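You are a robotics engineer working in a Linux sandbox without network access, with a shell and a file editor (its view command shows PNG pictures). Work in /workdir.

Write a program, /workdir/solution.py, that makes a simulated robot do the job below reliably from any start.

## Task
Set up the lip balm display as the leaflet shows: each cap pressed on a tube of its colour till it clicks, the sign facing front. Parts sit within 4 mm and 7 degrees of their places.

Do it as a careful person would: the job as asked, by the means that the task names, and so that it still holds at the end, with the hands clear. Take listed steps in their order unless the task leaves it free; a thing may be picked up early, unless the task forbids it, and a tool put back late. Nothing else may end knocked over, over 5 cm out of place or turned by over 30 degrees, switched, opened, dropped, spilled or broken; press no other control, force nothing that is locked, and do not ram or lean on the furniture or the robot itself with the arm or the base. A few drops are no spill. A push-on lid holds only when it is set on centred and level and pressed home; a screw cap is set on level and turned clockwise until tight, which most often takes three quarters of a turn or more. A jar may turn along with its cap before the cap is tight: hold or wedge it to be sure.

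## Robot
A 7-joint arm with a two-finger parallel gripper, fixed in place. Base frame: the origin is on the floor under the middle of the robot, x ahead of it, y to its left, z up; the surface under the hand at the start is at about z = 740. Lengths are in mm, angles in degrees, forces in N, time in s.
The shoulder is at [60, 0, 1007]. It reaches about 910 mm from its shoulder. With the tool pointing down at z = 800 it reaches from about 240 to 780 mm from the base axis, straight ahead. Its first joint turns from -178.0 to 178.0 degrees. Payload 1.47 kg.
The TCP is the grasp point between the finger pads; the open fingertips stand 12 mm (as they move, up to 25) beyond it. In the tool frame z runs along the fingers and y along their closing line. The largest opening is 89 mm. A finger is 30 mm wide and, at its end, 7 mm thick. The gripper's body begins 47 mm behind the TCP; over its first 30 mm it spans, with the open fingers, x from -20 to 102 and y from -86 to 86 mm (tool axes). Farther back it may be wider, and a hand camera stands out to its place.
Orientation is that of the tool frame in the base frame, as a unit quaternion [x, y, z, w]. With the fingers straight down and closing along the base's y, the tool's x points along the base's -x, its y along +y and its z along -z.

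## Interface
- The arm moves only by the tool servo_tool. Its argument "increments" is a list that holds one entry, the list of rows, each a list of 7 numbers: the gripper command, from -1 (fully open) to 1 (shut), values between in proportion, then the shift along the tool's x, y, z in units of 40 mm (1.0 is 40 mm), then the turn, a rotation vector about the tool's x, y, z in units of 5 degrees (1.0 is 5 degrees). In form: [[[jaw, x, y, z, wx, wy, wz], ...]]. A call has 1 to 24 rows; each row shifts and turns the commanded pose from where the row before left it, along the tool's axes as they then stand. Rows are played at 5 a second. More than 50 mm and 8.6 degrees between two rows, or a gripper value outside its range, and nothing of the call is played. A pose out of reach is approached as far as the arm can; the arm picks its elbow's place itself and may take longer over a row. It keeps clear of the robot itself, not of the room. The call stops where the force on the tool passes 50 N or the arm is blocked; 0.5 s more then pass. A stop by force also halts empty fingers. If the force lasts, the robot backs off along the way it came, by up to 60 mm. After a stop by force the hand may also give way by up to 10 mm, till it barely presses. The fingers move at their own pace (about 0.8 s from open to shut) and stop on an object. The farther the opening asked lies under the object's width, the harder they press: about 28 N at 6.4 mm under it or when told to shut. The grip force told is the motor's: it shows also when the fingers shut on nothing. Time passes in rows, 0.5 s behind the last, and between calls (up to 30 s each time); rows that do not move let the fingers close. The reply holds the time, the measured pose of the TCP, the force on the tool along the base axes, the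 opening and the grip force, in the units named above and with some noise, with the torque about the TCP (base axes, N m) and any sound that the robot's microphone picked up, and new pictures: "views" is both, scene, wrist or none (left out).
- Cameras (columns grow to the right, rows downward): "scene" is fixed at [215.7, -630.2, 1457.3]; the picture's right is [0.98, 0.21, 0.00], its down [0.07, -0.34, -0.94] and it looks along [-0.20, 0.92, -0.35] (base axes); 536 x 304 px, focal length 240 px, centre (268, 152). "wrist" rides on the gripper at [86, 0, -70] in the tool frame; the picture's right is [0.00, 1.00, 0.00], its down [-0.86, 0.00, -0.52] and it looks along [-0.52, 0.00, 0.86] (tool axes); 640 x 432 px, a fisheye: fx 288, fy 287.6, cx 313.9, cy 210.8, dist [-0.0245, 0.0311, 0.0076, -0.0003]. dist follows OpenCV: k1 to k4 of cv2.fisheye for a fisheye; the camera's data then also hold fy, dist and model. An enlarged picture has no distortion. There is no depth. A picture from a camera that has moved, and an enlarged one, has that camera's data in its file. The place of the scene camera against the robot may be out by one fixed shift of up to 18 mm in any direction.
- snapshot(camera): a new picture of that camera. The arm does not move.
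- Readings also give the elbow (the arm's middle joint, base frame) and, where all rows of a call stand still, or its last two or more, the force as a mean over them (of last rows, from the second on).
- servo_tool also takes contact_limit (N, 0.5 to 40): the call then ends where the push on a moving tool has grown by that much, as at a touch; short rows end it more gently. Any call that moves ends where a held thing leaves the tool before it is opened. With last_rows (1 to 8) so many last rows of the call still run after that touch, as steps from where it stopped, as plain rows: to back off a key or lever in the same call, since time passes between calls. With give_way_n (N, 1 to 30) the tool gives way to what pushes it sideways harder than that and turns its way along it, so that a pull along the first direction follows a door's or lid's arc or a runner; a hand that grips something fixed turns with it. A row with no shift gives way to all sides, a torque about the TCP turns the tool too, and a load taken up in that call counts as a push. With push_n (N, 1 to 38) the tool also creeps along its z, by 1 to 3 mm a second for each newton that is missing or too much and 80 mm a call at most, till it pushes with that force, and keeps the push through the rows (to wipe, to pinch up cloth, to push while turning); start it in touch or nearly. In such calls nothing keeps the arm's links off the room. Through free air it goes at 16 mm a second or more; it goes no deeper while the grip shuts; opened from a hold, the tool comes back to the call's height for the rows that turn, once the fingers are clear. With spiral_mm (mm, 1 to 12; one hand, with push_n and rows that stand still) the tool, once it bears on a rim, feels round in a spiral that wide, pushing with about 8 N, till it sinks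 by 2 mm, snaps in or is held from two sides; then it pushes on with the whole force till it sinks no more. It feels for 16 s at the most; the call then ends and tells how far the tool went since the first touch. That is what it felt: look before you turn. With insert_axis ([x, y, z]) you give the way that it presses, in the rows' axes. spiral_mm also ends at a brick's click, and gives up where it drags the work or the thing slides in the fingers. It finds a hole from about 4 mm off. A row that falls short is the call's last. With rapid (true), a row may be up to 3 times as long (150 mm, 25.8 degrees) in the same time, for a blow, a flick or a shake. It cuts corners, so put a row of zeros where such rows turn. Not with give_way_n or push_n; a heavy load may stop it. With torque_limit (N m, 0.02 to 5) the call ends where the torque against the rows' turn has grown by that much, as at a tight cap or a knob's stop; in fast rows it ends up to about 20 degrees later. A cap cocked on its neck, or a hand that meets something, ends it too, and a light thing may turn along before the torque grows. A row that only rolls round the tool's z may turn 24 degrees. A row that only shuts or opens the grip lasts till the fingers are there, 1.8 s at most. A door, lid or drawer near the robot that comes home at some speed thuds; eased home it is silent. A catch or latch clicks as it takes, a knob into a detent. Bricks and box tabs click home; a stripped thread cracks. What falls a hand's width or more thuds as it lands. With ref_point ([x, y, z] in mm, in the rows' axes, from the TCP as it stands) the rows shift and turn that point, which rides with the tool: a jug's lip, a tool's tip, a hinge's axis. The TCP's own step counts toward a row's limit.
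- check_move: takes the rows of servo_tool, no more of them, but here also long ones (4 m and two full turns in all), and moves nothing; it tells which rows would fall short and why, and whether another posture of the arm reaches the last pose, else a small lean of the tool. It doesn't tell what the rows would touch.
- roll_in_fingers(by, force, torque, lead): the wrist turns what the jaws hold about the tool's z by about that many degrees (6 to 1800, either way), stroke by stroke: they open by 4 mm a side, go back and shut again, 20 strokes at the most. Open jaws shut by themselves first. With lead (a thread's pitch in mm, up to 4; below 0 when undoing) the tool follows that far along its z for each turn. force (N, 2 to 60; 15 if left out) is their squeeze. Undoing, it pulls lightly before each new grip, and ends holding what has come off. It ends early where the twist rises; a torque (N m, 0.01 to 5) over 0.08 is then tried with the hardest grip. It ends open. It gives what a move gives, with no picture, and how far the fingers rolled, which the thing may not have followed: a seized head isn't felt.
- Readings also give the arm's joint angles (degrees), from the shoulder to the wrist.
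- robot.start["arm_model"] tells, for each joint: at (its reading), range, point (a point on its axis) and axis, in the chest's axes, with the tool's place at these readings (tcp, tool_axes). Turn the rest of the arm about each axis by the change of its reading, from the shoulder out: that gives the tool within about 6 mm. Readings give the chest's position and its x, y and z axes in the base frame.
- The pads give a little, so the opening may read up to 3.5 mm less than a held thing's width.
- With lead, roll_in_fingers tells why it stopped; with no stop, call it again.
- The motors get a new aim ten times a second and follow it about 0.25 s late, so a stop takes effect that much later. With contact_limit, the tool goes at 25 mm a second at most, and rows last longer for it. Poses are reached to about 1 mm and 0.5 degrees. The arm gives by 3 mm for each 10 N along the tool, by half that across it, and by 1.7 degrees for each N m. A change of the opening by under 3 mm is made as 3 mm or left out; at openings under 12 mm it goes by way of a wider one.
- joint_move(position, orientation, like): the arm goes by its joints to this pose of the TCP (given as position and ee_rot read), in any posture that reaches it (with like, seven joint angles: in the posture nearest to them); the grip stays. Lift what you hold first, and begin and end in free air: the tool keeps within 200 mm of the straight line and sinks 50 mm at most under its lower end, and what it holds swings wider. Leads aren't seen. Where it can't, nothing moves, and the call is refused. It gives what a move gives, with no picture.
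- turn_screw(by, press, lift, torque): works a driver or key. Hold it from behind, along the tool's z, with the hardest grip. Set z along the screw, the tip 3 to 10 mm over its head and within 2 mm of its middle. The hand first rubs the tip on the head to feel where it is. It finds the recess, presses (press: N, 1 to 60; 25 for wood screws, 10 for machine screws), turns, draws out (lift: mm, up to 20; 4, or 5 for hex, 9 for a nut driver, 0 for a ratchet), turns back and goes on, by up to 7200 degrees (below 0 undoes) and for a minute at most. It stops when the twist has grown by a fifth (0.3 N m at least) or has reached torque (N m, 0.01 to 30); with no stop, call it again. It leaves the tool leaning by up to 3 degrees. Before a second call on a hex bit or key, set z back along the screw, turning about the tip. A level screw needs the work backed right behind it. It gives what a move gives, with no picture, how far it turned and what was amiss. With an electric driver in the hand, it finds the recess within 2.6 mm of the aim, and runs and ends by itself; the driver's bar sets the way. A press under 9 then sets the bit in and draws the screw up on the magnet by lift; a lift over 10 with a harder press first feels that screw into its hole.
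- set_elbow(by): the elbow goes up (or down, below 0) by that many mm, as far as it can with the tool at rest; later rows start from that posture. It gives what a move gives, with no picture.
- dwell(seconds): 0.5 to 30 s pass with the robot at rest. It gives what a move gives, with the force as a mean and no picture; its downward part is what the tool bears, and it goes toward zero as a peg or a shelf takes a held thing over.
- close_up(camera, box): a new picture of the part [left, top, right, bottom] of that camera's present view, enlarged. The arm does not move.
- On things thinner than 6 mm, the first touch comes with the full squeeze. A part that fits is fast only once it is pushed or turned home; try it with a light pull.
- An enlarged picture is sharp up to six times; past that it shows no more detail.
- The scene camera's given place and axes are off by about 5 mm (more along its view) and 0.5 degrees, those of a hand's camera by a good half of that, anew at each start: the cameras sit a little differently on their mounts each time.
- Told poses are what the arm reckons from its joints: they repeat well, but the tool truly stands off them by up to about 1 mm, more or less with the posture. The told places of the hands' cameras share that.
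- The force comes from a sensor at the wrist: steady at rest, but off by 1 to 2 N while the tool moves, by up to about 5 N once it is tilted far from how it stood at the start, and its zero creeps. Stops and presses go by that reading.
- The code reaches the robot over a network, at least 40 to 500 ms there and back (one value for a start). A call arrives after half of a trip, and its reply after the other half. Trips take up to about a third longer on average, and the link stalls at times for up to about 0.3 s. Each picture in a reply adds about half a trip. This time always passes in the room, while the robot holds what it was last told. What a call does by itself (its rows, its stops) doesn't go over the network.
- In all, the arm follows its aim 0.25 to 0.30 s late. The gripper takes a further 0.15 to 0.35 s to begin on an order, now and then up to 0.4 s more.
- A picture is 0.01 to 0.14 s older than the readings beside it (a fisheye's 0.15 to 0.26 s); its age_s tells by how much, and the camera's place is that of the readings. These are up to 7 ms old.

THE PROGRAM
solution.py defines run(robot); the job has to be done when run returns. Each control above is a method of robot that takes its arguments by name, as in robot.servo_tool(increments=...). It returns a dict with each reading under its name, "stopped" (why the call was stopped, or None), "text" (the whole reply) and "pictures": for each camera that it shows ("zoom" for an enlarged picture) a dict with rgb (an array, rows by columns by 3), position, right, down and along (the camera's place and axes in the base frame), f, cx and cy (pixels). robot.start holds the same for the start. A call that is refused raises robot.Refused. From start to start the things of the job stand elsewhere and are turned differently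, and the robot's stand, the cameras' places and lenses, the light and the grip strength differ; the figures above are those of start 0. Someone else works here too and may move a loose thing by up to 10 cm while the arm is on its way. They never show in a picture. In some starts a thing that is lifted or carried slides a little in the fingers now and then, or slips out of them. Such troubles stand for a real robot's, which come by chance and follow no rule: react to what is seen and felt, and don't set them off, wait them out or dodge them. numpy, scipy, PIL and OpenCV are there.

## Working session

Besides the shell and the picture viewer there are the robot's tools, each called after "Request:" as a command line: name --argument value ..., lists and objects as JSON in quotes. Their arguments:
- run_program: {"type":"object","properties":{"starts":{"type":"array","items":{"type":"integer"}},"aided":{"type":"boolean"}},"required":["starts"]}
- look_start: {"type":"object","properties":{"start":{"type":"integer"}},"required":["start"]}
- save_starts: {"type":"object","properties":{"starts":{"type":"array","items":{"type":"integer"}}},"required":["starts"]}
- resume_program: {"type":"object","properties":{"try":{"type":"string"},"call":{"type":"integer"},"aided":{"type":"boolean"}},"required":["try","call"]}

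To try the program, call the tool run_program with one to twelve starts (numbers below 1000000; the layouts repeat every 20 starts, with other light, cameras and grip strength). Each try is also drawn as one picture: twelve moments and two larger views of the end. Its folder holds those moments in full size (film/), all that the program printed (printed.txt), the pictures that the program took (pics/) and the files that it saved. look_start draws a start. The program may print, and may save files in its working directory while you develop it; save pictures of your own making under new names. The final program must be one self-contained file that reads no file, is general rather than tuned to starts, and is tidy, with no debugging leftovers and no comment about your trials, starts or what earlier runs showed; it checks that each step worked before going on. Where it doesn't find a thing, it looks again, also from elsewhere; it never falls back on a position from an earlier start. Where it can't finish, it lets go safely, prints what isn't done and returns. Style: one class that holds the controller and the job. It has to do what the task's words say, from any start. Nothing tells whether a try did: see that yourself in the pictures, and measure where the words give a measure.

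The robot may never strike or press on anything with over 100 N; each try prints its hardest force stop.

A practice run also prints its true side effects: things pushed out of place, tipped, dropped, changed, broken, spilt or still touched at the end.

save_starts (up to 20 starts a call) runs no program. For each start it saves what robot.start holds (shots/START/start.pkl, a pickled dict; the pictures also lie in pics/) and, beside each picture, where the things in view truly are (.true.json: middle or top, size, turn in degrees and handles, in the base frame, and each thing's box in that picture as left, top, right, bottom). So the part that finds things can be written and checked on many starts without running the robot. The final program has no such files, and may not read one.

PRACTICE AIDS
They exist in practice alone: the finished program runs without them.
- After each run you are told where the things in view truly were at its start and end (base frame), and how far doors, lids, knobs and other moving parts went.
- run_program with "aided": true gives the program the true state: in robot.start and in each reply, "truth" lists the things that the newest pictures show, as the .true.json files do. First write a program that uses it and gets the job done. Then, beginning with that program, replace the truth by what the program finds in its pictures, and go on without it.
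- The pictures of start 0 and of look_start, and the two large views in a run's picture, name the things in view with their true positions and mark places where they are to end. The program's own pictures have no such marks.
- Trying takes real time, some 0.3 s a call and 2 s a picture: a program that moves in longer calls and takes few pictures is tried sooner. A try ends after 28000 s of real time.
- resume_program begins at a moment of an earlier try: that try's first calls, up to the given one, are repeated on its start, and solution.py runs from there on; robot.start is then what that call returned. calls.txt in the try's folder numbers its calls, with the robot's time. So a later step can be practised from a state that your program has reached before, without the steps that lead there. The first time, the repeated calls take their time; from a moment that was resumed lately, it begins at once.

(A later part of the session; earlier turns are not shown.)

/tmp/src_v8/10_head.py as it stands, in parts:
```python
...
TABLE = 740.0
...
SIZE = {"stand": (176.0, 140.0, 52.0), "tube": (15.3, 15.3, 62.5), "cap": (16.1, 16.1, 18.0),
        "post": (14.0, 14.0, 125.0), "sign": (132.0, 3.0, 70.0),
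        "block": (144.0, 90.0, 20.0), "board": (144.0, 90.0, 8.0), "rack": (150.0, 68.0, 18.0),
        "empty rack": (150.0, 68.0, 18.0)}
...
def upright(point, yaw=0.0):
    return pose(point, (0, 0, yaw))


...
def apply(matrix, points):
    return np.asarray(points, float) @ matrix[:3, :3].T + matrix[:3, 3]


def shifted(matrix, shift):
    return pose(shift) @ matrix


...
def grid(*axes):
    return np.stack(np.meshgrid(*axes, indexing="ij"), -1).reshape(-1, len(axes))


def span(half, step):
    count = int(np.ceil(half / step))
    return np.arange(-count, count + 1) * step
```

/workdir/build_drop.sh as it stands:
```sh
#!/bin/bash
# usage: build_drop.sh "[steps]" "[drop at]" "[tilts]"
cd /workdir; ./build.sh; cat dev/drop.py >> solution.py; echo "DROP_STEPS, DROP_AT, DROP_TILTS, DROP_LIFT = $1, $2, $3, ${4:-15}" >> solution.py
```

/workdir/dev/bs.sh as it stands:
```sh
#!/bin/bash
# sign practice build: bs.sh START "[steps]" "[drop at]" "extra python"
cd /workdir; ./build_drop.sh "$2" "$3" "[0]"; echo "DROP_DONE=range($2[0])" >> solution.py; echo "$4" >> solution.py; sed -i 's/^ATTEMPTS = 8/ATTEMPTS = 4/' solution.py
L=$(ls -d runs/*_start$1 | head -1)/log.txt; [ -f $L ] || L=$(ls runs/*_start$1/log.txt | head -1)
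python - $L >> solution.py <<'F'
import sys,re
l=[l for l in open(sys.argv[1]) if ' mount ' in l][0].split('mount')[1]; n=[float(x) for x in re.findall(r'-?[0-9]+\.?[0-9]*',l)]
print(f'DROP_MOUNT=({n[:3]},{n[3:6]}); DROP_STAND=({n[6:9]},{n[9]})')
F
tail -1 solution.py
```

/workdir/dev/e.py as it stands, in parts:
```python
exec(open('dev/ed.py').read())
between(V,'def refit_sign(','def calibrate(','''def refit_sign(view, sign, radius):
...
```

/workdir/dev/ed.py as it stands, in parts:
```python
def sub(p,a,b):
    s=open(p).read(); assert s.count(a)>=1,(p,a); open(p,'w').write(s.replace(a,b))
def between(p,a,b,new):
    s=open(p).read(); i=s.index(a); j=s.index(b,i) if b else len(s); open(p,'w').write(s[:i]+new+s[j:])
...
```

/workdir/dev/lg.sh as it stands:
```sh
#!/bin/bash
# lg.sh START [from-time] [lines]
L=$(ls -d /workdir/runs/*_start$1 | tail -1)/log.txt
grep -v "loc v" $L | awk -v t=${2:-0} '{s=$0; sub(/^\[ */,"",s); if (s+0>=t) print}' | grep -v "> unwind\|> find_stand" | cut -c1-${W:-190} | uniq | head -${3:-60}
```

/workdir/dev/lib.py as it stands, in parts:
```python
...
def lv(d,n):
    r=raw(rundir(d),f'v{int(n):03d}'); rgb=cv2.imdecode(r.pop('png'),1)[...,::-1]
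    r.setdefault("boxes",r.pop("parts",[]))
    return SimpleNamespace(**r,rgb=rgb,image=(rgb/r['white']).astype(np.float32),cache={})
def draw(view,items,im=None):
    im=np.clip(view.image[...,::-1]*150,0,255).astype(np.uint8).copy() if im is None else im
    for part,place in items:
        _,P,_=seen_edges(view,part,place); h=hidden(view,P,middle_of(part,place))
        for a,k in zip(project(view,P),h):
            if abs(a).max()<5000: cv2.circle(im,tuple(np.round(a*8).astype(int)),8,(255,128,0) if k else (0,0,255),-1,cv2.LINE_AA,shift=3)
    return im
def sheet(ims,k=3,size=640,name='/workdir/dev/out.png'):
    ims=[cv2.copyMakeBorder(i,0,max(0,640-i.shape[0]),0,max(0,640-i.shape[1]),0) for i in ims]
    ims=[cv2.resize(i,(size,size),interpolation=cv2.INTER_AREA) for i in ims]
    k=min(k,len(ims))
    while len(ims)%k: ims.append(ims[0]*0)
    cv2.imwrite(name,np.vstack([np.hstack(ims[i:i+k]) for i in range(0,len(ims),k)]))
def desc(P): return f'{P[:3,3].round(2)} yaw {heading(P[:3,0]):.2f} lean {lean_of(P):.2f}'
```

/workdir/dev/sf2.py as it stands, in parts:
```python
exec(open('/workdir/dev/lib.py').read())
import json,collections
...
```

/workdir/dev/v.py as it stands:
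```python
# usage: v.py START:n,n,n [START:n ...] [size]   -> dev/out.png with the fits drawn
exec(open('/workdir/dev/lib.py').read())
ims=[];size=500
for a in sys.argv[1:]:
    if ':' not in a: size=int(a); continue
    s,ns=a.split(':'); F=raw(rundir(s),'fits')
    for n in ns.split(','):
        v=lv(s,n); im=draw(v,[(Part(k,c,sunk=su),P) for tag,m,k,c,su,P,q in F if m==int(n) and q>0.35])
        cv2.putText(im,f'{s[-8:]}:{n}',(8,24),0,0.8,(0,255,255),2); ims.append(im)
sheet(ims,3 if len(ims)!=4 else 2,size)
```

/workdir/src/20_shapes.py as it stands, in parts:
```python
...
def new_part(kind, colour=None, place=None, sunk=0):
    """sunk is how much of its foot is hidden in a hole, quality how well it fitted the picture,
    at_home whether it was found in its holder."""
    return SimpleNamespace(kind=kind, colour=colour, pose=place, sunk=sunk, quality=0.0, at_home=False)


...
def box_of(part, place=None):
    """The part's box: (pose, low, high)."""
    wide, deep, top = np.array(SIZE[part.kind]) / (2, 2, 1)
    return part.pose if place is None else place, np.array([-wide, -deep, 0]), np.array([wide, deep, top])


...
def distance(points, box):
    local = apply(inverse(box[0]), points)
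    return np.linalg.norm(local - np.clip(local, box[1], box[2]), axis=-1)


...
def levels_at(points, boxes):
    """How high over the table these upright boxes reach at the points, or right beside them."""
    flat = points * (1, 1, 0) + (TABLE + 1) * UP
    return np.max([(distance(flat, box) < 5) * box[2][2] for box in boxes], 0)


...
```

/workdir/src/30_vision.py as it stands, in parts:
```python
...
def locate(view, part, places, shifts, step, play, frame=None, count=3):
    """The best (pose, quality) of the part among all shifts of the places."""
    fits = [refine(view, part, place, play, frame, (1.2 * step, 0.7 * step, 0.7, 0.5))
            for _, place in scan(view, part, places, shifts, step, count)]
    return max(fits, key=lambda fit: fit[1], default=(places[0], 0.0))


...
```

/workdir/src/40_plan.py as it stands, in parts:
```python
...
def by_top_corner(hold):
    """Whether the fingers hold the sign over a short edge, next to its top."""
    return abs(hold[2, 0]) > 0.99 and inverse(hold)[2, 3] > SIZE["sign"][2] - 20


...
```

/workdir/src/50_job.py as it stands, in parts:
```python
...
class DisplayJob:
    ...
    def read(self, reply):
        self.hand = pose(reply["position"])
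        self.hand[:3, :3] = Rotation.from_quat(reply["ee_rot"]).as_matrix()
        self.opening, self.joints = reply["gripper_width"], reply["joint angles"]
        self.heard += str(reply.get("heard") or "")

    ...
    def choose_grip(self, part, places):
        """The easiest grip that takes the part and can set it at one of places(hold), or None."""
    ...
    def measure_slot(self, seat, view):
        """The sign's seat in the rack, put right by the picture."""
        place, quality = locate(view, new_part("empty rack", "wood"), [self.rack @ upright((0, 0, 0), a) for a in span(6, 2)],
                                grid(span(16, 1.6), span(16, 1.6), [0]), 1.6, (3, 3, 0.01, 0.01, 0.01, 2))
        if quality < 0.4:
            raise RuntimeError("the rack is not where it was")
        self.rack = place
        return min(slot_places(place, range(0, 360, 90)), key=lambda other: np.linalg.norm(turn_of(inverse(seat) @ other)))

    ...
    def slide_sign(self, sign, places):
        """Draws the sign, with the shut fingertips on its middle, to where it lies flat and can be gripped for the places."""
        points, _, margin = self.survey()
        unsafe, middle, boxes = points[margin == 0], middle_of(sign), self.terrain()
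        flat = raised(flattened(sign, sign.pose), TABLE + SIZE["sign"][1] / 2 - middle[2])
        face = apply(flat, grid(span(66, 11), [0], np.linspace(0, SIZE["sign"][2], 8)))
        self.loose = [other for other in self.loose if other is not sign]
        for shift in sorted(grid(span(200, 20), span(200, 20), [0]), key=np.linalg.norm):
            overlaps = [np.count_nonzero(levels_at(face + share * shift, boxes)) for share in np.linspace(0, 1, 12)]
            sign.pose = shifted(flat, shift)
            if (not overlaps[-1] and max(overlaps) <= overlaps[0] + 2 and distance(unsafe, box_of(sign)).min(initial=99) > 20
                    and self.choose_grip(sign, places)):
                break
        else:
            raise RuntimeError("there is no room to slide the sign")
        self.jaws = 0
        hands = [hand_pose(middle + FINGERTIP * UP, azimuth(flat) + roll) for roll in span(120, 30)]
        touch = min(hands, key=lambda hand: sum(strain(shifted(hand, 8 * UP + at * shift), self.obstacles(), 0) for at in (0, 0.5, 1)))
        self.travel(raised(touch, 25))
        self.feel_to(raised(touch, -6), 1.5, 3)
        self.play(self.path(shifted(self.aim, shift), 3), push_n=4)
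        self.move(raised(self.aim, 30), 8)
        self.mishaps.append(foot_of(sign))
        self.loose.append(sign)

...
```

View /workdir/dev/out.png

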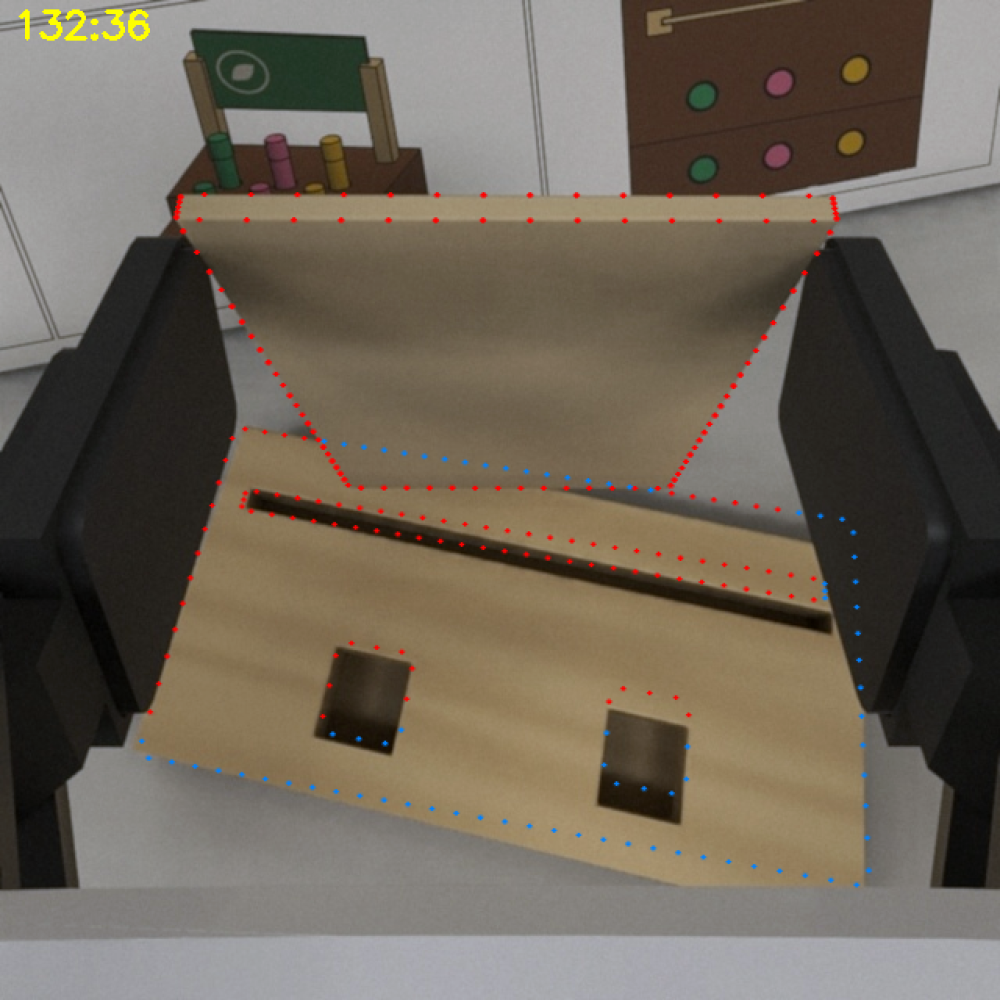

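View /workdir/runs/061_start132/film.png

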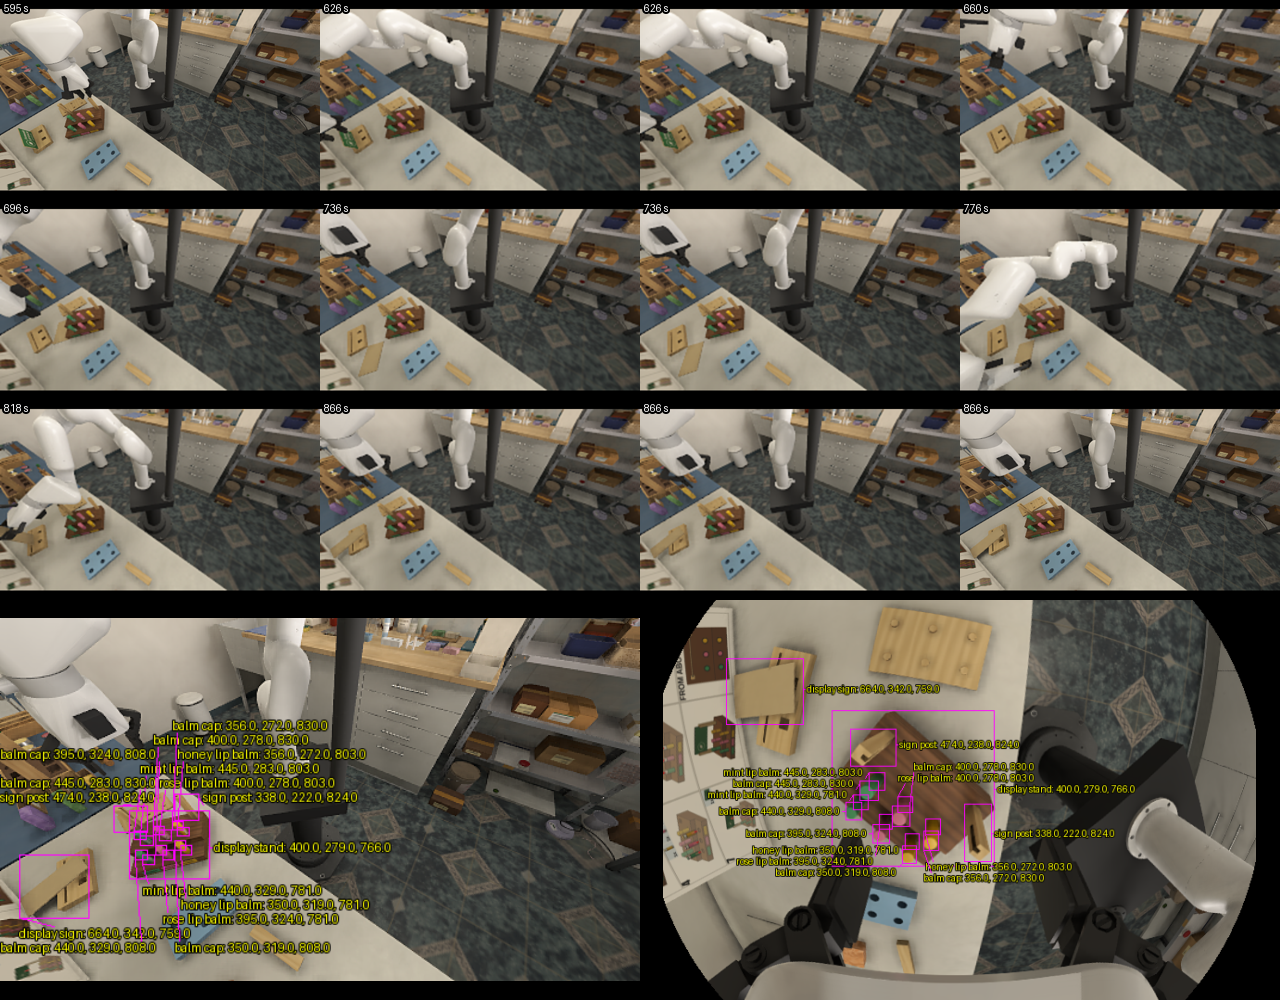

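```bash
cd /workdir && head -30 runs/061_start132/log.txt | cut -c1-200; cat dev/lib.py | head -60; grep -n "rack" runs/061_start132/log.txt | head -20; cat runs/061_start132/printed.txt | tail -20
```

```text
[   0.0] > unwind call 1
[ 598.8] > find_stand call 3
[ 600.6]   loc v2 stand  [400.1 279.7 739.3] yaw -173.5 lean 0.0 q 0.69 err [ 0.1  0.7 -0.7] tilt 0 yaw -173.0
[ 600.6] > take_stock call 5
[ 603.5]   loc v5 sign  [639.1 338.1 746. ] yaw -49.8 lean 3.7 q 0.89 err [ 0.9 -0.5 -0.1] tilt 4 yaw -50.0
[ 603.5]   loc v3 rack wood [624.6 327.1 740. ] yaw 130.2 lean 0.0 q 0.97 
[ 603.5] > do_step sign  call 9
[ 603.5]   > pick sign  call 9
[ 614.6]     loc v6 sign  [638.5 337.4 746. ] yaw -50.1 lean 4.7 q 0.89 err [ 0.6 -0.7 -0.1] tilt 4 yaw -50.0
[ 625.0]     loc v7 sign  [639.5 337.5 746. ] yaw -50.0 lean 4.1 q 0.97 err [ 1.1 -0.6 -0.1] tilt 4 yaw -50.0
[ 628.8]     call 17 {'contact_limit': 5.0} p [639.6, 337.5, 817.4] F [-0.6, 0.2, -0.6] w 38.0 q [ 47  66 -42  71 -81] |  | 
[ 630.8]     opening 2.7 grip force 18.8
[ 632.6]   > set_in sign call 19
[ 637.9]     DROPPED sign [470.8 275.2 905. ] yaw -138.5 lean 0.4
[ 637.9]     !! dropped on purpose
[ 637.9]   !! dropped on purpose
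[ 637.9] > get_clear call 22
[ 639.8]   > unwind call 24
[ 643.2] > do_step sign  call 26
[ 643.2]   > find_stand call 26
[ 645.0]     loc v8 stand  [400.1 279.6 740.1] yaw -173.5 lean 0.0 q 0.86 err [0.1 0.6 0.1] tilt 0 yaw -173.0
[ 650.0]   > inspect sign call 29
[ 650.0]     loc v9 sign  [405.8 230.  840. ] yaw -173.5 lean 0.0 q 0.00 
[ 650.0]   > take_stock call 30
[ 653.3]     loc v10 rack wood [624.4 327.9 740. ] yaw 130.1 lean 0.0 q 0.98 
[ 653.3]     loc v11 sign  [619.8 335.8 746. ] yaw 128.5 lean 7.4 q 0.47 err [89.7 32.  39.7] tilt 90 yaw -79.0
[ 653.3]     loc v11 sign  [617.1 336.3 811.4] yaw 51.6 lean 90.0 q 0.28 
[ 653.3]     loc v13 sign  [818.4 103.9 746. ] yaw 126.2 lean 7.4 q 0.32 err [ 288.7 -200.7   39.7] tilt 90 yaw -79.0
[ 653.3]     loc v13 sign  [836.2  60.2 811.4] yaw 32.2 lean 90.1 q 0.20 
[ 658.6]     loc v15 sign  [631.  318.1 746. ] yaw 124.3 lean 9.3 q 0.58 err [100.9  20.   39.5] tilt 90 yaw -79.0
import pickle,glob,time,sys,os
for f in sorted(glob.glob('/workdir/src/*.py')): exec(compile(open(f).read(),f,'exec'))
np.set_printoptions(precision=2,suppress=True,linewidth=200)
def Part(kind,colour=None,pose=None,sunk=0): return SimpleNamespace(kind=kind,colour=colour,pose=pose,sunk=sunk)
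def raw(d,n): return pickle.load(open(f'{d}/{n}.pkl','rb'))
def getview(d,n,mount=np.eye(4),white=None):
    r=raw(d,n); pic=list(r['pics'].values())[0]; H=pose(r['p']); H[:3,:3]=r['R']
    if white is None: white=table_colour(pic['rgb'])
    return make_view(pic,mount,white,H,r['o']['gripper_width'],[])
def rundir(s): return s if '/' in str(s) else sorted(glob.glob(f'/workdir/runs/*_start{s}'))[-1]
def lv(d,n):
    r=raw(rundir(d),f'v{int(n):03d}'); rgb=cv2.imdecode(r.pop('png'),1)[...,::-1]
    r.setdefault("boxes",r.pop("parts",[]))
    return SimpleNamespace(**r,rgb=rgb,image=(rgb/r['white']).astype(np.float32),cache={})
def draw(view,items,im=None):
    im=np.clip(view.image[...,::-1]*150,0,255).astype(np.uint8).copy() if im is None else im
    for part,place in items:
        _,P,_=seen_edges(view,part,place); h=hidden(view,P,middle_of(part,place))
        for a,k in zip(project(view,P),h):
            if abs(a).max()<5000: cv2.circle(im,tuple(np.round(a*8).astype(int)),8,(255,128,0) if k else (0,0,255),-1,cv2.LINE_AA,shift=3)
    return im
def sheet(ims,k=3,size=640,name='/workdir/dev/out.png'):
    ims=[cv2.copyMakeBorder(i,0,max(0,640-i.shape[0]),0,max(0,640-i.shape[1]),0) for i in ims]
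    ims=[cv2.resize(i,(size,size),interpolation=cv2.INTER_AREA) for i in ims]
    k=min(k,len(ims))
    while len(ims)%k: ims.append(ims[0]*0)
    cv2.imwrite(name,np.vstack([np.hstack(ims[i:i+k]) for i in range(0,len(ims),k)]))
def desc(P): return f'{P[:3,3].round(2)} yaw {heading(P[:3,0]):.2f} lean {lean_of(P):.2f}'
6:[ 603.5]   loc v3 rack wood [624.6 327.1 740. ] yaw 130.2 lean 0.0 q 0.97 
25:[ 653.3]     loc v10 rack wood [624.4 327.9 740. ] yaw 130.1 lean 0.0 q 0.98 
69:[ 777.0]     > set_in_rack  call 93
75:[ 794.4]       loc v36 empty rack wood [636.4 333.1 740. ] yaw -58.2 lean 0.0 q 0.40 
  File "solution.py", line 1929, in g
    try: return f(self, *a, **k)
                ~^^^^^^^^^^^^^^^
  File "solution.py", line 1453, in pick
    grip, places = plan()
                   ~~~~^^
  File "solution.py", line 1451, in plan
    return next(((grip, places) for places in choices if (grip := self.choose_grip(part, places))), (None, None))
  File "solution.py", line 1451, in <genexpr>
    return next(((grip, places) for places in choices if (grip := self.choose_grip(part, places))), (None, None))
                                                                  ~~~~~~~~~~~~~~~~^^^^^^^^^^^^^^
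  File "solution.py", line 1965, in choose_grip
    g = _cg(self, part, places); h = g and g.hand
  File "solution.py", line 1441, in choose_grip
    cost += self.easiest(places(grip.hold), grip)[0]
                         ~~~~~~^^^^^^^^^^^
  File "solution.py", line 1762, in <lambda>
    if self.pick(sign, lambda hold: on_end * by_top_corner(hold)):
                                    ~~~~~~~^~~~~~~~~~~~~~~~~~~~~
TypeError: can't multiply sequence by non-int of type 'numpy.bool'
```

```bash
cd /workdir && cat dev/ed.py && python - <<'E'
exec(open('dev/ed.py').read())
sub(J,"lambda hold: on_end * by_top_corner(hold)","lambda hold: on_end if by_top_corner(hold) else []")
sub(J,"""[self.rack @ upright((0, 0, 0), a) for a in span(6, 2)],
                                grid(span(16, 1.6), span(16, 1.6), [0]), 1.6, (3, 3, 0.01, 0.01, 0.01, 2))
        if quality < 0.4:""","""[self.rack @ upright((0, 0, 0), a) for a in span(24, 2)],
                                grid(span(30, 1.6), span(30, 1.6), [0]), 1.6, (3, 3, 0.01, 0.01, 0.01, 2))
        if quality < 0.55:""")
sub(J,"face = apply(flat, grid(span(66, 11), [0], np.linspace(0, SIZE[\"sign\"][2], 8)))","face = apply(flat, grid(span(66, 6), [0], np.linspace(0, SIZE[\"sign\"][2], 13)))")
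sub(J,"max(overlaps) <= overlaps[0] + 2","max(overlaps) <= overlaps[0]")
E
grep -n "\] \* (\|\] \* [a-z]" src/*.py | cut -c1-220
cat > dev/t5.py <<'E'
exec(open('/workdir/dev/lib.py').read())
v=lv('runs/061_start132',36)
rack=upright((625.7,325.9,TABLE),-50)
part=new_part("empty rack","wood")
t=time.time()
place,q=locate(v,part,[rack@upright((0,0,0),a) for a in span(24,2)],grid(span(30,1.6),span(30,1.6),[0]),1.6,(3,3,.01,.01,.01,2))
print(desc(place),q,time.time()-t)
sheet([draw(v,[(part,place)])],1,1000)
E
python dev/t5.py
```

```text
def sub(p,a,b):
    s=open(p).read(); assert s.count(a)>=1,(p,a); open(p,'w').write(s.replace(a,b))
def between(p,a,b,new):
    s=open(p).read(); i=s.index(a); j=s.index(b,i) if b else len(s); open(p,'w').write(s[:i]+new+s[j:])
V='src/30_vision.py'; J='src/50_job.py'; P='src/40_plan.py'; H='src/10_head.py'; S='src/20_shapes.py'; D='dev/hooks.py'
src/10_head.py:129:    way = UP - hand[2, 1] * hand[:3, 1]
src/20_shapes.py:57:            if ((eye - ends[0])[others] * (2 * np.array(sides) - 1) > 0).any():
src/20_shapes.py:224:    normal = place[:3, 1] * np.sign(place[2, 1])
src/30_vision.py:103:    return local, points, run[:, ::-1] * (1, -1)
src/30_vision.py:152:    across = normals[:, None, None] * steps[:, None, None]
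src/30_vision.py:153:    beside = (normals[:, ::-1] * (1, -1))[:, None, None] * span(1.5, 0.75)[:, None]
src/30_vision.py:166:                           pixels=pixels[found] + normals[found] * offset[found, None], scale=scale,
src/30_vision.py:245:        away = normals[index] * np.sign(normals[index] @ middle)
src/30_vision.py:302:                              + [x[:6] * (0.2, 0.2, 0.2, 2, 2, 2)])
src/30_vision.py:336:    band = [0.42 * SIZE["cap"][0] * along(facing + turn) + z * UP for turn, z in grid((-50, -15, 15, 50), (8, 10, 12))]
src/50_job.py:218:        pads = self.lens.focal[0] * np.arctan(margin / np.linalg.norm(points - camera[:3, 3], axis=1))[:, None]
src/50_job.py:289:        return new_part(step.kind, step.colour, self.stand.pose @ step.seat, SINKS[step.kind] * (step.kind != "cap"))
src/50_job.py:513:        self.grip.hold = pose((inverse(self.hand) @ hand)[:3, 3] * (1, 0, 1)) @ self.grip.hold
src/50_job.py:622:        aside = -22 * self.stand.pose[:3, 1] * (step.kind == "sign")   # so that no post shows behind it
src/50_job.py:774:        self.grip.hold = inverse(self.hand) @ shifted(place, (self.hand - path[-1])[:3, 3] * (1, 1, 0))
[633.95 331.45 740.  ] yaw -61.12 lean 0.00 0.9072164948453608 1.2603209018707275
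```

View /workdir/dev/out.png

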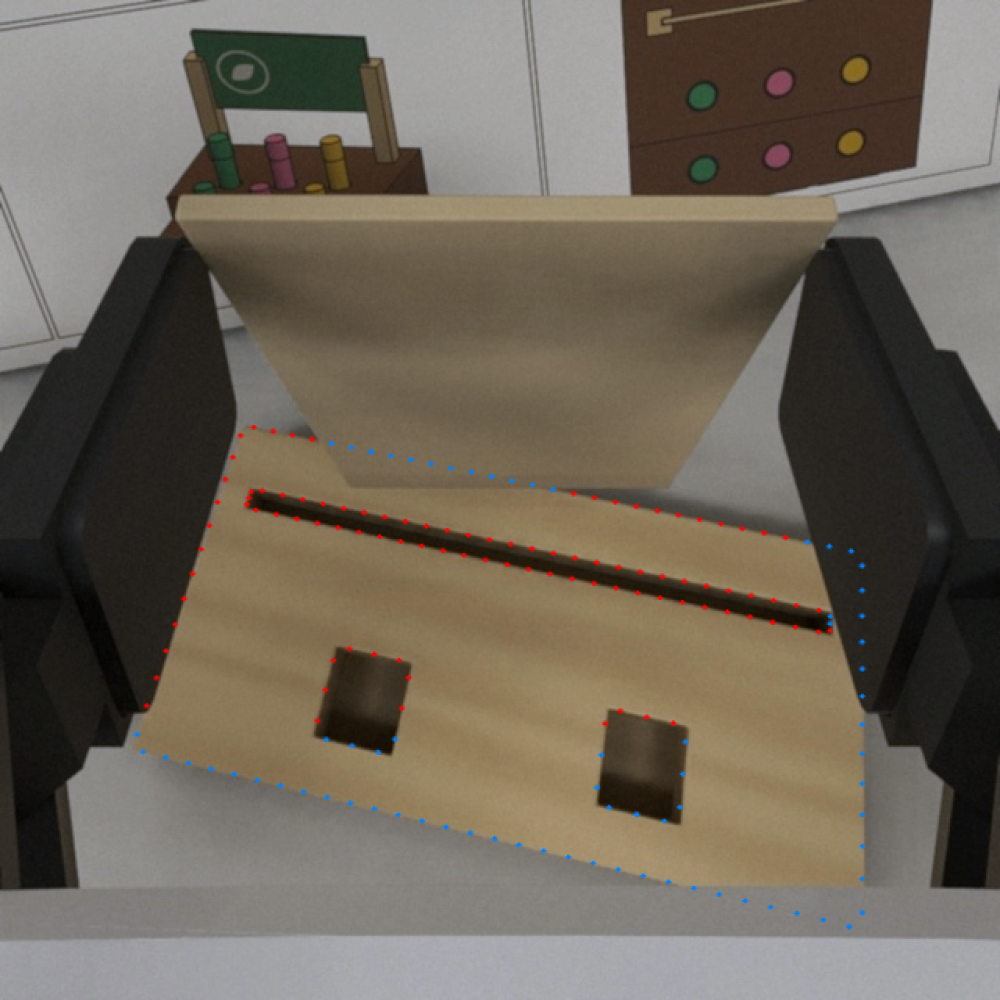

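```bash
cd /workdir && python - <<'E'
exec(open('dev/ed.py').read())
sub(J,"        self.rack = place\n","        self.rack, self.holders[\"rack\"] = place, new_part(\"rack\", \"wood\", place)\n")
E
dev/bs.sh 132 "[14]" "[14]" "DROP_FRACTION=0.55"
```

```text
1992 solution.py
DROP_MOUNT=([1.01, -0.24, 1.51],[-0.18, 0.02, 0.03]); DROP_STAND=([400.3, 278.7, 740.0],-173.5)
```

Request:
resume_program --try "056_start132" --call 336 --aided true

```text
start 132: the program ran to its end; ended at 866 s after 172 calls; force stops 0; side effects: none; picture: runs/062_start132/film.png
truly, at the start (base frame, mm): display stand middle [400.0, 279.0, 766.0], turned -173.0 degrees; mint lip balm middle [304.0, 463.0, 776.0], turned -116.0 degrees; rose lip balm middle [237.0, 474.0, 776.0], turned -91.0 degrees; honey lip balm middle [320.0, 529.0, 776.0], turned -66.0 degrees; mint lip balm middle [263.0, 436.0, 776.0], turned -41.0 degrees; rose lip balm middle [346.0, 491.0, 776.0], turned -16.0 degrees; honey lip balm middle [279.0, 502.0, 776.0], turned 9.0 degrees; sign post middle [593.0, 340.0, 806.0], turned -50.0 degrees; sign post middle [632.0, 294.0, 806.0], turned -140.0 degrees; display sign middle [640.0, 340.0, 781.0], turned -50.0 degrees; balm cap middle [583.0, 141.0, 757.0], turned 127.0 degrees; balm cap middle [556.0, 178.0, 757.0], turned 127.0 degrees; balm cap middle [516.0, 148.0, 757.0], turned 127.0 degrees; balm cap middle [503.0, 81.0, 757.0], turned 127.0 degrees; pale rail middle [127.0, 573.0, 747.0], turned -40.0 degrees; pouring block middle [292.0, 482.0, 750.0], turned -56.0 degrees
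truly, at the end (base frame, mm): display stand middle [400.0, 279.0, 766.0], turned -173.0 degrees; mint lip balm middle [440.0, 329.0, 781.0], turned -80.0 degrees; rose lip balm middle [400.0, 278.0, 803.0], turned -133.0 degrees; honey lip balm middle [350.0, 319.0, 781.0], turned -40.0 degrees; mint lip balm middle [445.0, 283.0, 803.0], turned -125.0 degrees; rose lip balm middle [395.0, 324.0, 781.0], turned -12.0 degrees; honey lip balm middle [356.0, 272.0, 803.0], turned -93.0 degrees; sign post middle [473.0, 237.0, 824.0], turned -173.0 degrees; sign post middle [338.0, 222.0, 824.0], turned 7.0 degrees; display sign middle [535.0, 279.0, 741.0], turned -84.0 degrees; balm cap middle [445.0, 283.0, 830.0], turned 157.0 degrees; balm cap middle [395.0, 324.0, 808.0], turned -151.0 degrees; balm cap middle [350.0, 319.0, 808.0], turned -149.0 degrees; balm cap middle [440.0, 329.0, 808.0], turned -153.0 degrees; balm cap middle [400.0, 278.0, 830.0], turned 124.0 degrees; balm cap middle [356.0, 272.0, 830.0], turned 144.0 degrees
sign: dropped on purpose
sign: there is no room to slide the sign
sign: there is no room to slide the sign
sign: there is no room to slide the sign
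FAILED sign
```

```bash
cd /workdir && dev/lg.sh 132 650 40; python dev/v.py 132:27,28 700
```

```text
[ 665.0] > do_step sign  call 53
[ 665.0]   > pick sign  call 53
[ 690.3]     call 62 {'contact_limit': 5.0} p [638.2, 337.6, 817.8] F [-0.6, 0.5, -0.3] w 38.0 q [ 59  66 -54  75 -77] |  | 
[ 692.3]     opening 2.7 grip force 19.1
[ 694.1]   > set_in sign call 64
[ 699.4]     DROPPED sign [470.3 275.6 906. ] yaw -138.2 lean 0.3
[ 699.4]     !! dropped on purpose
[ 699.4]   !! dropped on purpose
[ 699.4] > get_clear call 67
[ 705.3] > do_step sign  call 71
[ 712.1]   > inspect sign call 74
[ 712.1]   > take_stock call 75
[ 720.3]     sheet v59 sign  [569.9 282.5 741.5] yaw -83.8 lean 90.0 q 0.92 err [ 0.1 -0.3  0.5] tilt 90 yaw -84.0
[ 720.3]   > stand_sign_up sign call 88
[ 720.3]     > pick sign   call 88
[ 730.4]       hollowness (right way round) v60 0.0
[ 730.4]     > slide_sign sign  call 90
[ 742.5]       !! there is no room to slide the sign
[ 742.5]     !! there is no room to slide the sign
[ 742.5]   !! there is no room to slide the sign
[ 742.5] > get_clear call 94
[ 749.7] > do_step sign  call 98
[ 756.8]   > inspect sign call 101
[ 756.8]   > take_stock call 102
[ 765.4]     sheet v74 sign  [570.1 282.8 741.5] yaw -83.3 lean 90.0 q 0.83 err [ 0.4 -0.2  0.5] tilt 90 yaw -84.0
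[ 773.2]     sheet v82 sign  [570.4 282.5 741.5] yaw -83.8 lean 90.0 q 0.96 err [ 0.6 -0.3  0.5] tilt 90 yaw -84.0
[ 773.2]   > stand_sign_up sign call 123
[ 773.2]     > pick sign   call 123
[ 788.1]       sheet v83 sign  [500.7 274.6 741.5] yaw 96.2 lean 90.0 q 0.81 err [ 0.5 -0.6  0.5] tilt 90 yaw -84.0
[ 788.1]       hollowness (right way round) v83 0.0
[ 788.1]     > slide_sign sign  call 127
[ 800.0]       !! there is no room to slide the sign
[ 800.0]     !! there is no room to slide the sign
[ 800.0]   !! there is no room to slide the sign
[ 800.0] > get_clear call 131
[ 807.0] > do_step sign  call 135
[ 814.2]   > inspect sign call 138
[ 814.2]   > take_stock call 139
[ 822.5]     sheet v97 sign  [570.3 282.8 741.5] yaw -83.5 lean 90.0 q 0.85 err [ 0.5 -0.2  0.5] tilt 90 yaw -84.0
[ 831.1]     sheet v106 sign  [570.4 282.5 741.5] yaw -83.8 lean 90.0 q 0.96 err [ 0.6 -0.3  0.5] tilt 90 yaw -84.0
```

View /workdir/dev/out.png

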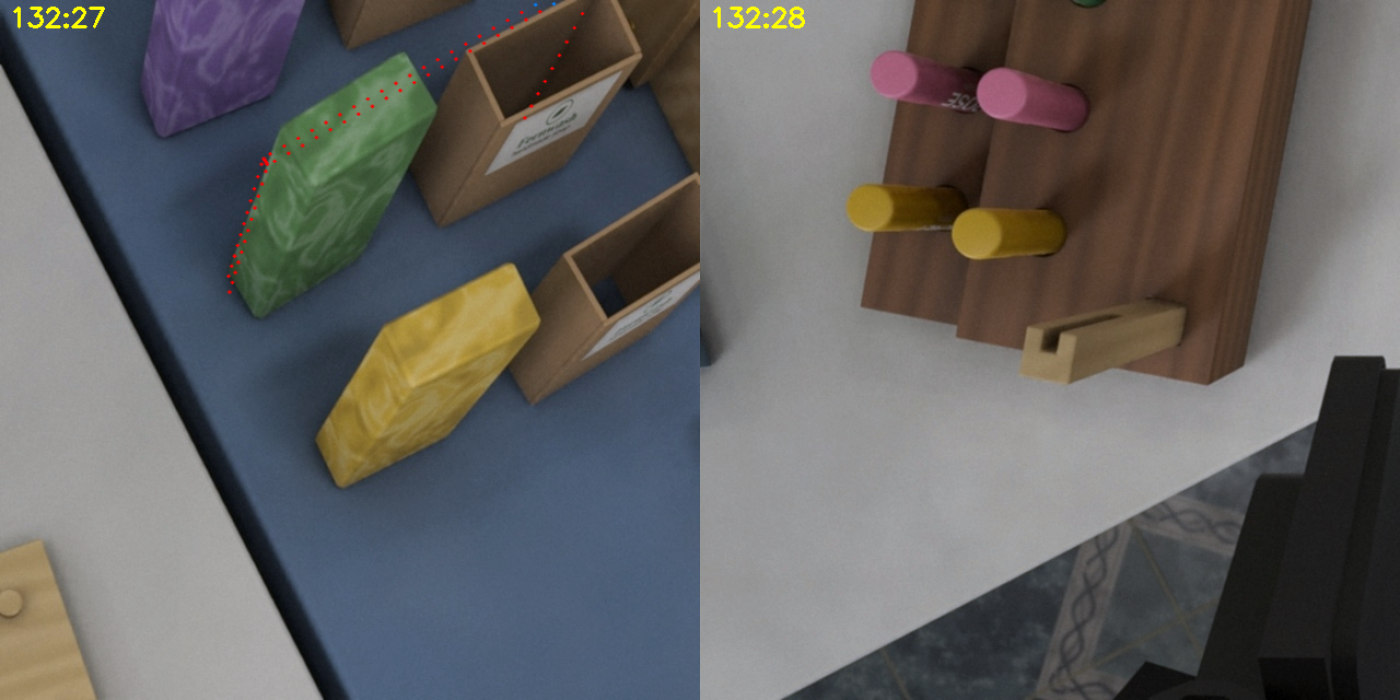

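```bash
cd /workdir && head -12 runs/062_start132/log.txt | cut -c1-170; python dev/v.py 132:82,84,85 660
```

```text
[   0.0] > unwind call 1
[ 598.8] > find_stand call 3
[ 600.6]   loc v2 stand  [400.2 279.5 739.5] yaw -173.5 lean 0.0 q 0.70 err [ 0.2  0.5 -0.5] tilt 0 yaw -173.0
[ 600.6] > take_stock call 5
[ 603.5]   loc v5 sign  [638.1 337.1 746. ] yaw -48.5 lean 3.5 q 0.63 err [-0.4 -1.3 -0.1] tilt 4 yaw -50.0
[ 603.5]   loc v5 sign  [644.1 340.6 746. ] yaw -50.9 lean 1.5 q 0.87 err [ 3.2  0.8 -0. ] tilt 4 yaw -50.0
[ 614.4]   loc v9 sign  [646.6 348.9 746. ] yaw -48.2 lean 6.5 q 0.82 err [ 4.9  5.3 -0.2] tilt 4 yaw -50.0
[ 614.4]   loc v9 sign  [638.2 338.2 746. ] yaw -49.8 lean 4.8 q 0.98 err [ 0.5  0.  -0.1] tilt 4 yaw -50.0
[ 629.8]   loc v17 sign  [515.5 230.1 746. ] yaw -20.3 lean 3.5 q 0.60 err [-125.4 -111.9   -0.1] tilt 4 yaw -50.0
[ 629.8]   loc v19 sign  [640.8 338.9 746. ] yaw -49.0 lean 2.2 q 0.80 err [ 2.  -0.7 -0. ] tilt 4 yaw -50.0
[ 640.9]   loc v26 sign  [639.2 338.8 746. ] yaw -49.7 lean 3.7 q 0.94 err [ 1.   0.2 -0.1] tilt 4 yaw -50.0
[ 665.0]   loc v44 sign  [637.5 337.4 746. ] yaw -49.6 lean 4.8 q 0.97 err [-0.2 -0.8 -0.1] tilt 4 yaw -50.0
```

View /workdir/dev/out.png

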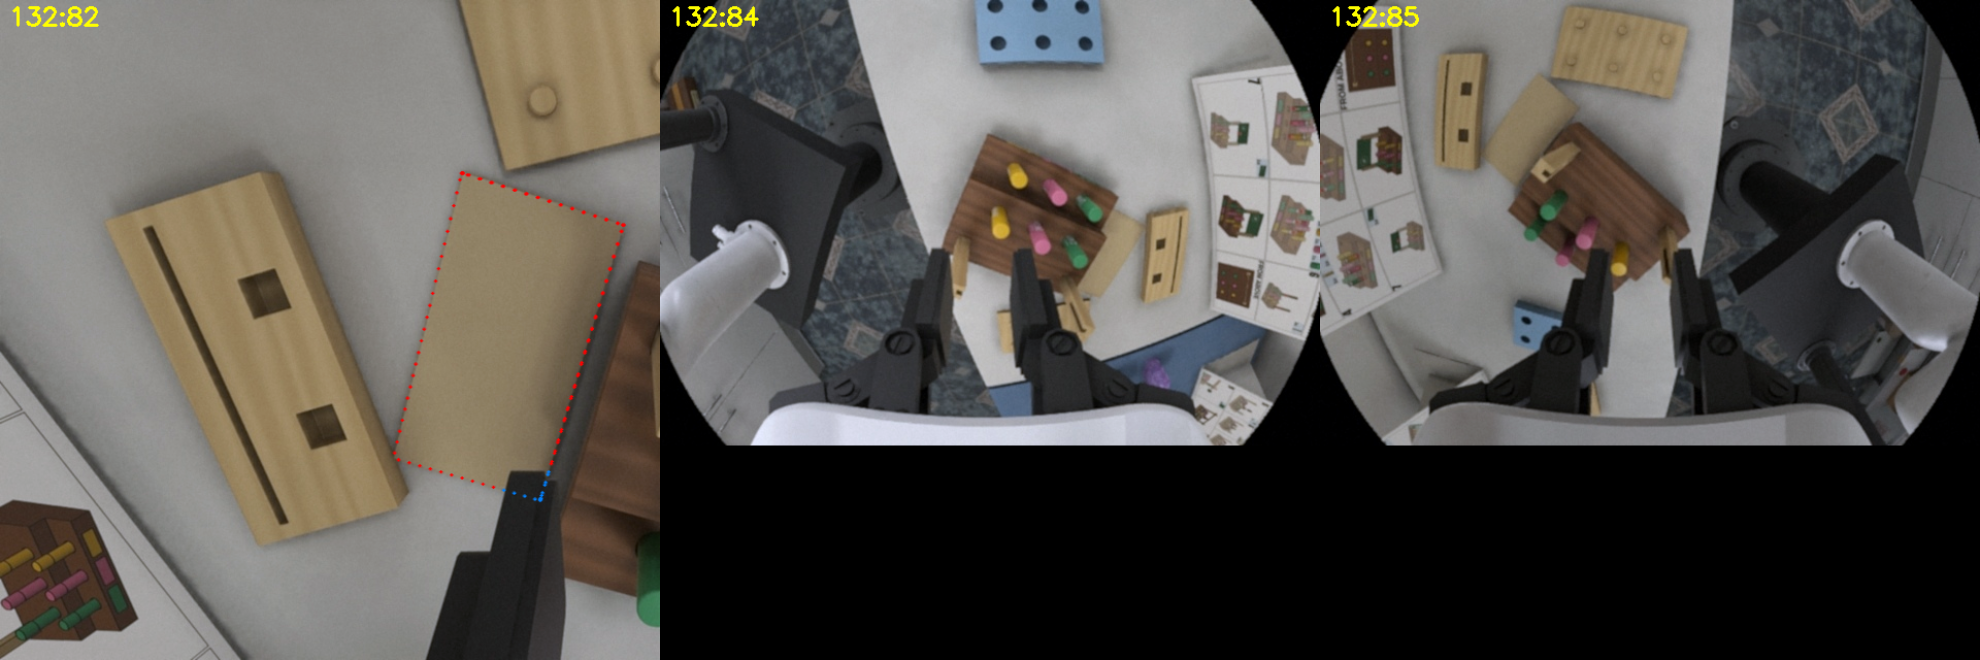

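```bash
cd /workdir && grep -n "rack wood\|board wood\|block blue" runs/062_start132/log.txt | head; cat dev/hooks.py
```

```text
13:[ 665.0]   loc v41 rack wood [624.1 327.8 740. ] yaw 130.1 lean 0.0 q 0.92 
32:[ 715.4]     loc v49 rack wood [624.5 326.9 740. ] yaw 129.7 lean 0.0 q 0.94 
58:[ 760.1]     loc v65 rack wood [623.8 327.3 740. ] yaw 129.9 lean 0.0 q 0.94 
86:[ 817.5]     loc v88 rack wood [624.3 327.4 740. ] yaw 129.7 lean 0.0 q 0.96 


# ================================================================ development hooks
import pickle, time as _time
np.set_printoptions(precision=2, suppress=True, linewidth=200)
_LOG = open("log.txt", "w"); _S = SimpleNamespace(n=0, job=None, truth=[], t=0, depth=0, view=None)
def log(*a): print(f"[{_S.t:6.1f}]" + "  " * _S.depth, *a, file=_LOG, flush=True)
def desc(P): return "none" if P is None else f"{P[:3,3].round(1)} yaw {heading(P[:3,0]):.1f} lean {lean_of(P):.1f}"
class _Robot:
    def __init__(s, r): s.r = r; s.start = r.start; s.Refused = r.Refused; s.calls = 0
    def __getattr__(s, name):
        def call(**k):
            try: o = getattr(s.r, name)(**k)
            except s.Refused as e: log("REFUSED", name, str(e)[:80], _S.last.get("joint angles")); raise
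            s.calls += 1; _S.last = o; _S.t = o.get("time_s", _S.t)
            if o.get("truth"): _S.truth = o["truth"]
            opts = {a: b for a, b in k.items() if a not in ("increments", "insert_axis")}
            if name == "servo_tool" and (o["stopped"] or opts or o.get("heard")):
                log("call", s.calls, opts, "p", o["position"], "F", o["wrist_force"], "w", o["gripper_width"], "q", np.round(o["joint angles"][2:]).astype(int), "|", (o["stopped"] or "").replace("the force on the tool changed by as much as was asked","touch").replace("stopped in ","").split("; the commanded")[0][:260], "|", o.get("heard") or "")
            return o
        return call
_make_view = make_view
def make_view(*a):
    v = _make_view(*a); _S.n += 1; v.n = _S.n; v.truth = _S.truth
    d = {k: x for k, x in vars(v).items() if k not in ("image", "cache", "rgb")}
    d["png"] = cv2.imencode(".jpg", v.rgb[..., ::-1], [cv2.IMWRITE_JPEG_QUALITY, 96])[1]; d["white"] = a[2]
    pickle.dump(d, open(f"v{v.n:03d}.pkl", "wb")); return v
_FITS = []
_NAMES = {"tube": "lip balm", "cap": "balm cap", "post": "sign post", "sign": "display sign", "stand": "display stand", "block": "pouring block", "board": "cap board", "rack": "sign holder", "empty rack": "sign holder"}
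def _note(tag, view, part, P, q):
    c = apply(P, (0, 0, SIZE[part.kind][2] / 2)); T = [t for t in view.truth if _NAMES[part.kind] in t["name"]]; e = ""
    if T and q > 0.3:
        t = min(T, key=lambda t: np.linalg.norm(c - t["centre"])); e = f"err {(c - t['centre']).round(1)} tilt {t['tilt']} yaw {t['yaw']}"
    if tag != "loc" or part is not getattr(_S.job, "held", None) and (q > 0.5 or _S.depth > 1): log(tag, f"v{view.n}", part.kind, part.colour or "", desc(P), f"q {q:.2f}", e)
    _FITS.append((tag, view.n, part.kind, part.colour, part.sunk, P, q)); pickle.dump(_FITS, open("fits.pkl", "wb"))
_locate = locate
def locate(view, part, *a, **k):
    P, q = _locate(view, part, *a, **k); _note("loc", view, part, P, q); return P, q
def _trace(name):
    f = getattr(DisplayJob, name)
    def g(self, *a, **k):
        log(">", name, *[getattr(x, "name", None) or getattr(x, "kind", "") for x in a], "call", self.robot.calls); _S.depth += 1; _S.job = self
        try: return f(self, *a, **k)
        except RuntimeError as e: log("!!", e); raise
        finally: _S.depth -= 1
    setattr(DisplayJob, name, g)
for _n in ("find_stand calibrate_camera take_stock do_step pick set_in set_in_rack slide_sign roll_upright stand_sign_up flip_wrist press_home inspect release find_hole stand_up make_room look_at_ends free_spots unwind put_down get_clear withdraw").split():
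    if hasattr(DisplayJob, _n): _trace(_n)
_mh = DisplayJob.measure_hold
def measure_hold(self, view, *a, **k):
    before = self.grip.hold; q = _mh(self, view, *a, **k); _note("hold", view, self.held, view.hand @ self.grip.hold, q or 0)
    log("   hold", before[:3, 3], "->", self.grip.hold[:3, 3], "turn", turn_of(self.grip.hold @ inverse(before))); return q
DisplayJob.measure_hold = measure_hold
_ch = DisplayJob.check_hold
def check_hold(self):
    if not self.holding() or self.held.kind == "sign": log("opening", self.opening, "grip force", _S.last.get("grip_force"))
    _ch(self)
DisplayJob.check_hold = check_hold
_cc = DisplayJob.calibrate_camera
def calibrate_camera(self):
    _cc(self); log("mount", self.mount[:3, 3], turn_of(self.mount), desc(self.stand.pose))
DisplayJob.calibrate_camera = calibrate_camera
_run = run
def run(robot):
    t = _time.process_time()
    try: _run(_Robot(robot))
    finally: log("end cpu", round(_time.process_time() - t))

_fs = fallen_sign
def fallen_sign(view):
    p = _fs(view)
    if p.pose is not None: _note("sheet", view, p, p.pose, p.quality)
    return p
_ho = right_way_round
def right_way_round(view, part):
    h = _ho(view, part); log("hollowness (right way round)", f"v{view.n}", round(float(h), 2)); return h
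_cg = DisplayJob.choose_grip
def choose_grip(self, part, places):
    g = _cg(self, part, places); h = g and g.hand
    if (not part.at_home or not standing(part)) and (g or part.kind != "sign"): log("grip", "none" if g is None else f"{h[:3,3].round(0)} roll {wrist_roll(h):.0f} pitch {180-lean_of(h):.0f}*{np.sign(h[2,0]):.0f} open {g.opening} cost {g.cost} strain {strain(h, self.obstacles(part.pose), g.opening):.1f}")
    if g is None and part.kind != "sign": pickle.dump((vars(part), [vars(p) for p in self.parts()], self.obstacles(part.pose)), open("nogrip.pkl", "wb"))
    return g
DisplayJob.choose_grip = choose_grip
_sd = DisplayJob.set_down
def set_down(self, places):
    c, p = self.easiest(places, self.grip)
    if p is not None:
        h = p @ inverse(self.grip.hold); log("set_down", len(places), f"strain {c:.1f}", desc(p), f"roll {wrist_roll(h):.0f} pitch {180-lean_of(h):.0f}*{np.sign(h[2,0]):.0f}")
    return _sd(self, places)
DisplayJob.set_down = set_down

_mv = DisplayJob.follow
def follow(self, aims):
    start, goal = self.aim, aims[-1]
    try: return _mv(self, aims)
    except RuntimeError:
        log("move from", desc(start), "to", desc(goal), "at", desc(self.hand), "stretch", round(stretch(self.hand)), "bend", round(wrist_bend(self.hand), 2), _S.last["joint angles"], _S.last["elbow"], _S.last["text"][:400].replace("\n", " ")); raise
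DisplayJob.follow = follow

_settle = settle
def settle(view, post):
    global locate
    noted, locate = locate, _locate
    try: P, q = _settle(view, post)
    finally: locate = noted
    _note("loc", view, post, P, q); return P, q
```

```bash
cd /workdir && python - <<'E'
exec(open('dev/ed.py').read())
between(J,"        for shift in sorted(grid(span(200, 20), span(200, 20), [0]), key=np.linalg.norm):","        else:\n            raise RuntimeError(\"there is no room to slide",
'''        ways = []
        for shift in grid(span(200, 20), span(200, 20), [0]):
            overlaps = [np.count_nonzero(levels_at(face + share * shift, boxes)) for share in np.linspace(0, 1, 12)]
            if not overlaps[-1] and max(overlaps) < overlaps[0] + 12:
                ways.append((np.linalg.norm(shift) + 25 * (max(overlaps) - overlaps[0]), shift))
        for _, shift in sorted(ways, key=lambda way: way[0]):
            sign.pose = shifted(flat, shift)
            if distance(unsafe, box_of(sign)).min(initial=99) > 20 and self.choose_grip(sign, places):
                break
''')
E
dev/bs.sh 132 "[14]" "[14]" "DROP_FRACTION=0.55"
```

```text
1995 solution.py
DROP_MOUNT=([1.01, -0.24, 1.51],[-0.18, 0.02, 0.03]); DROP_STAND=([400.3, 278.7, 740.0],-173.5)
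```

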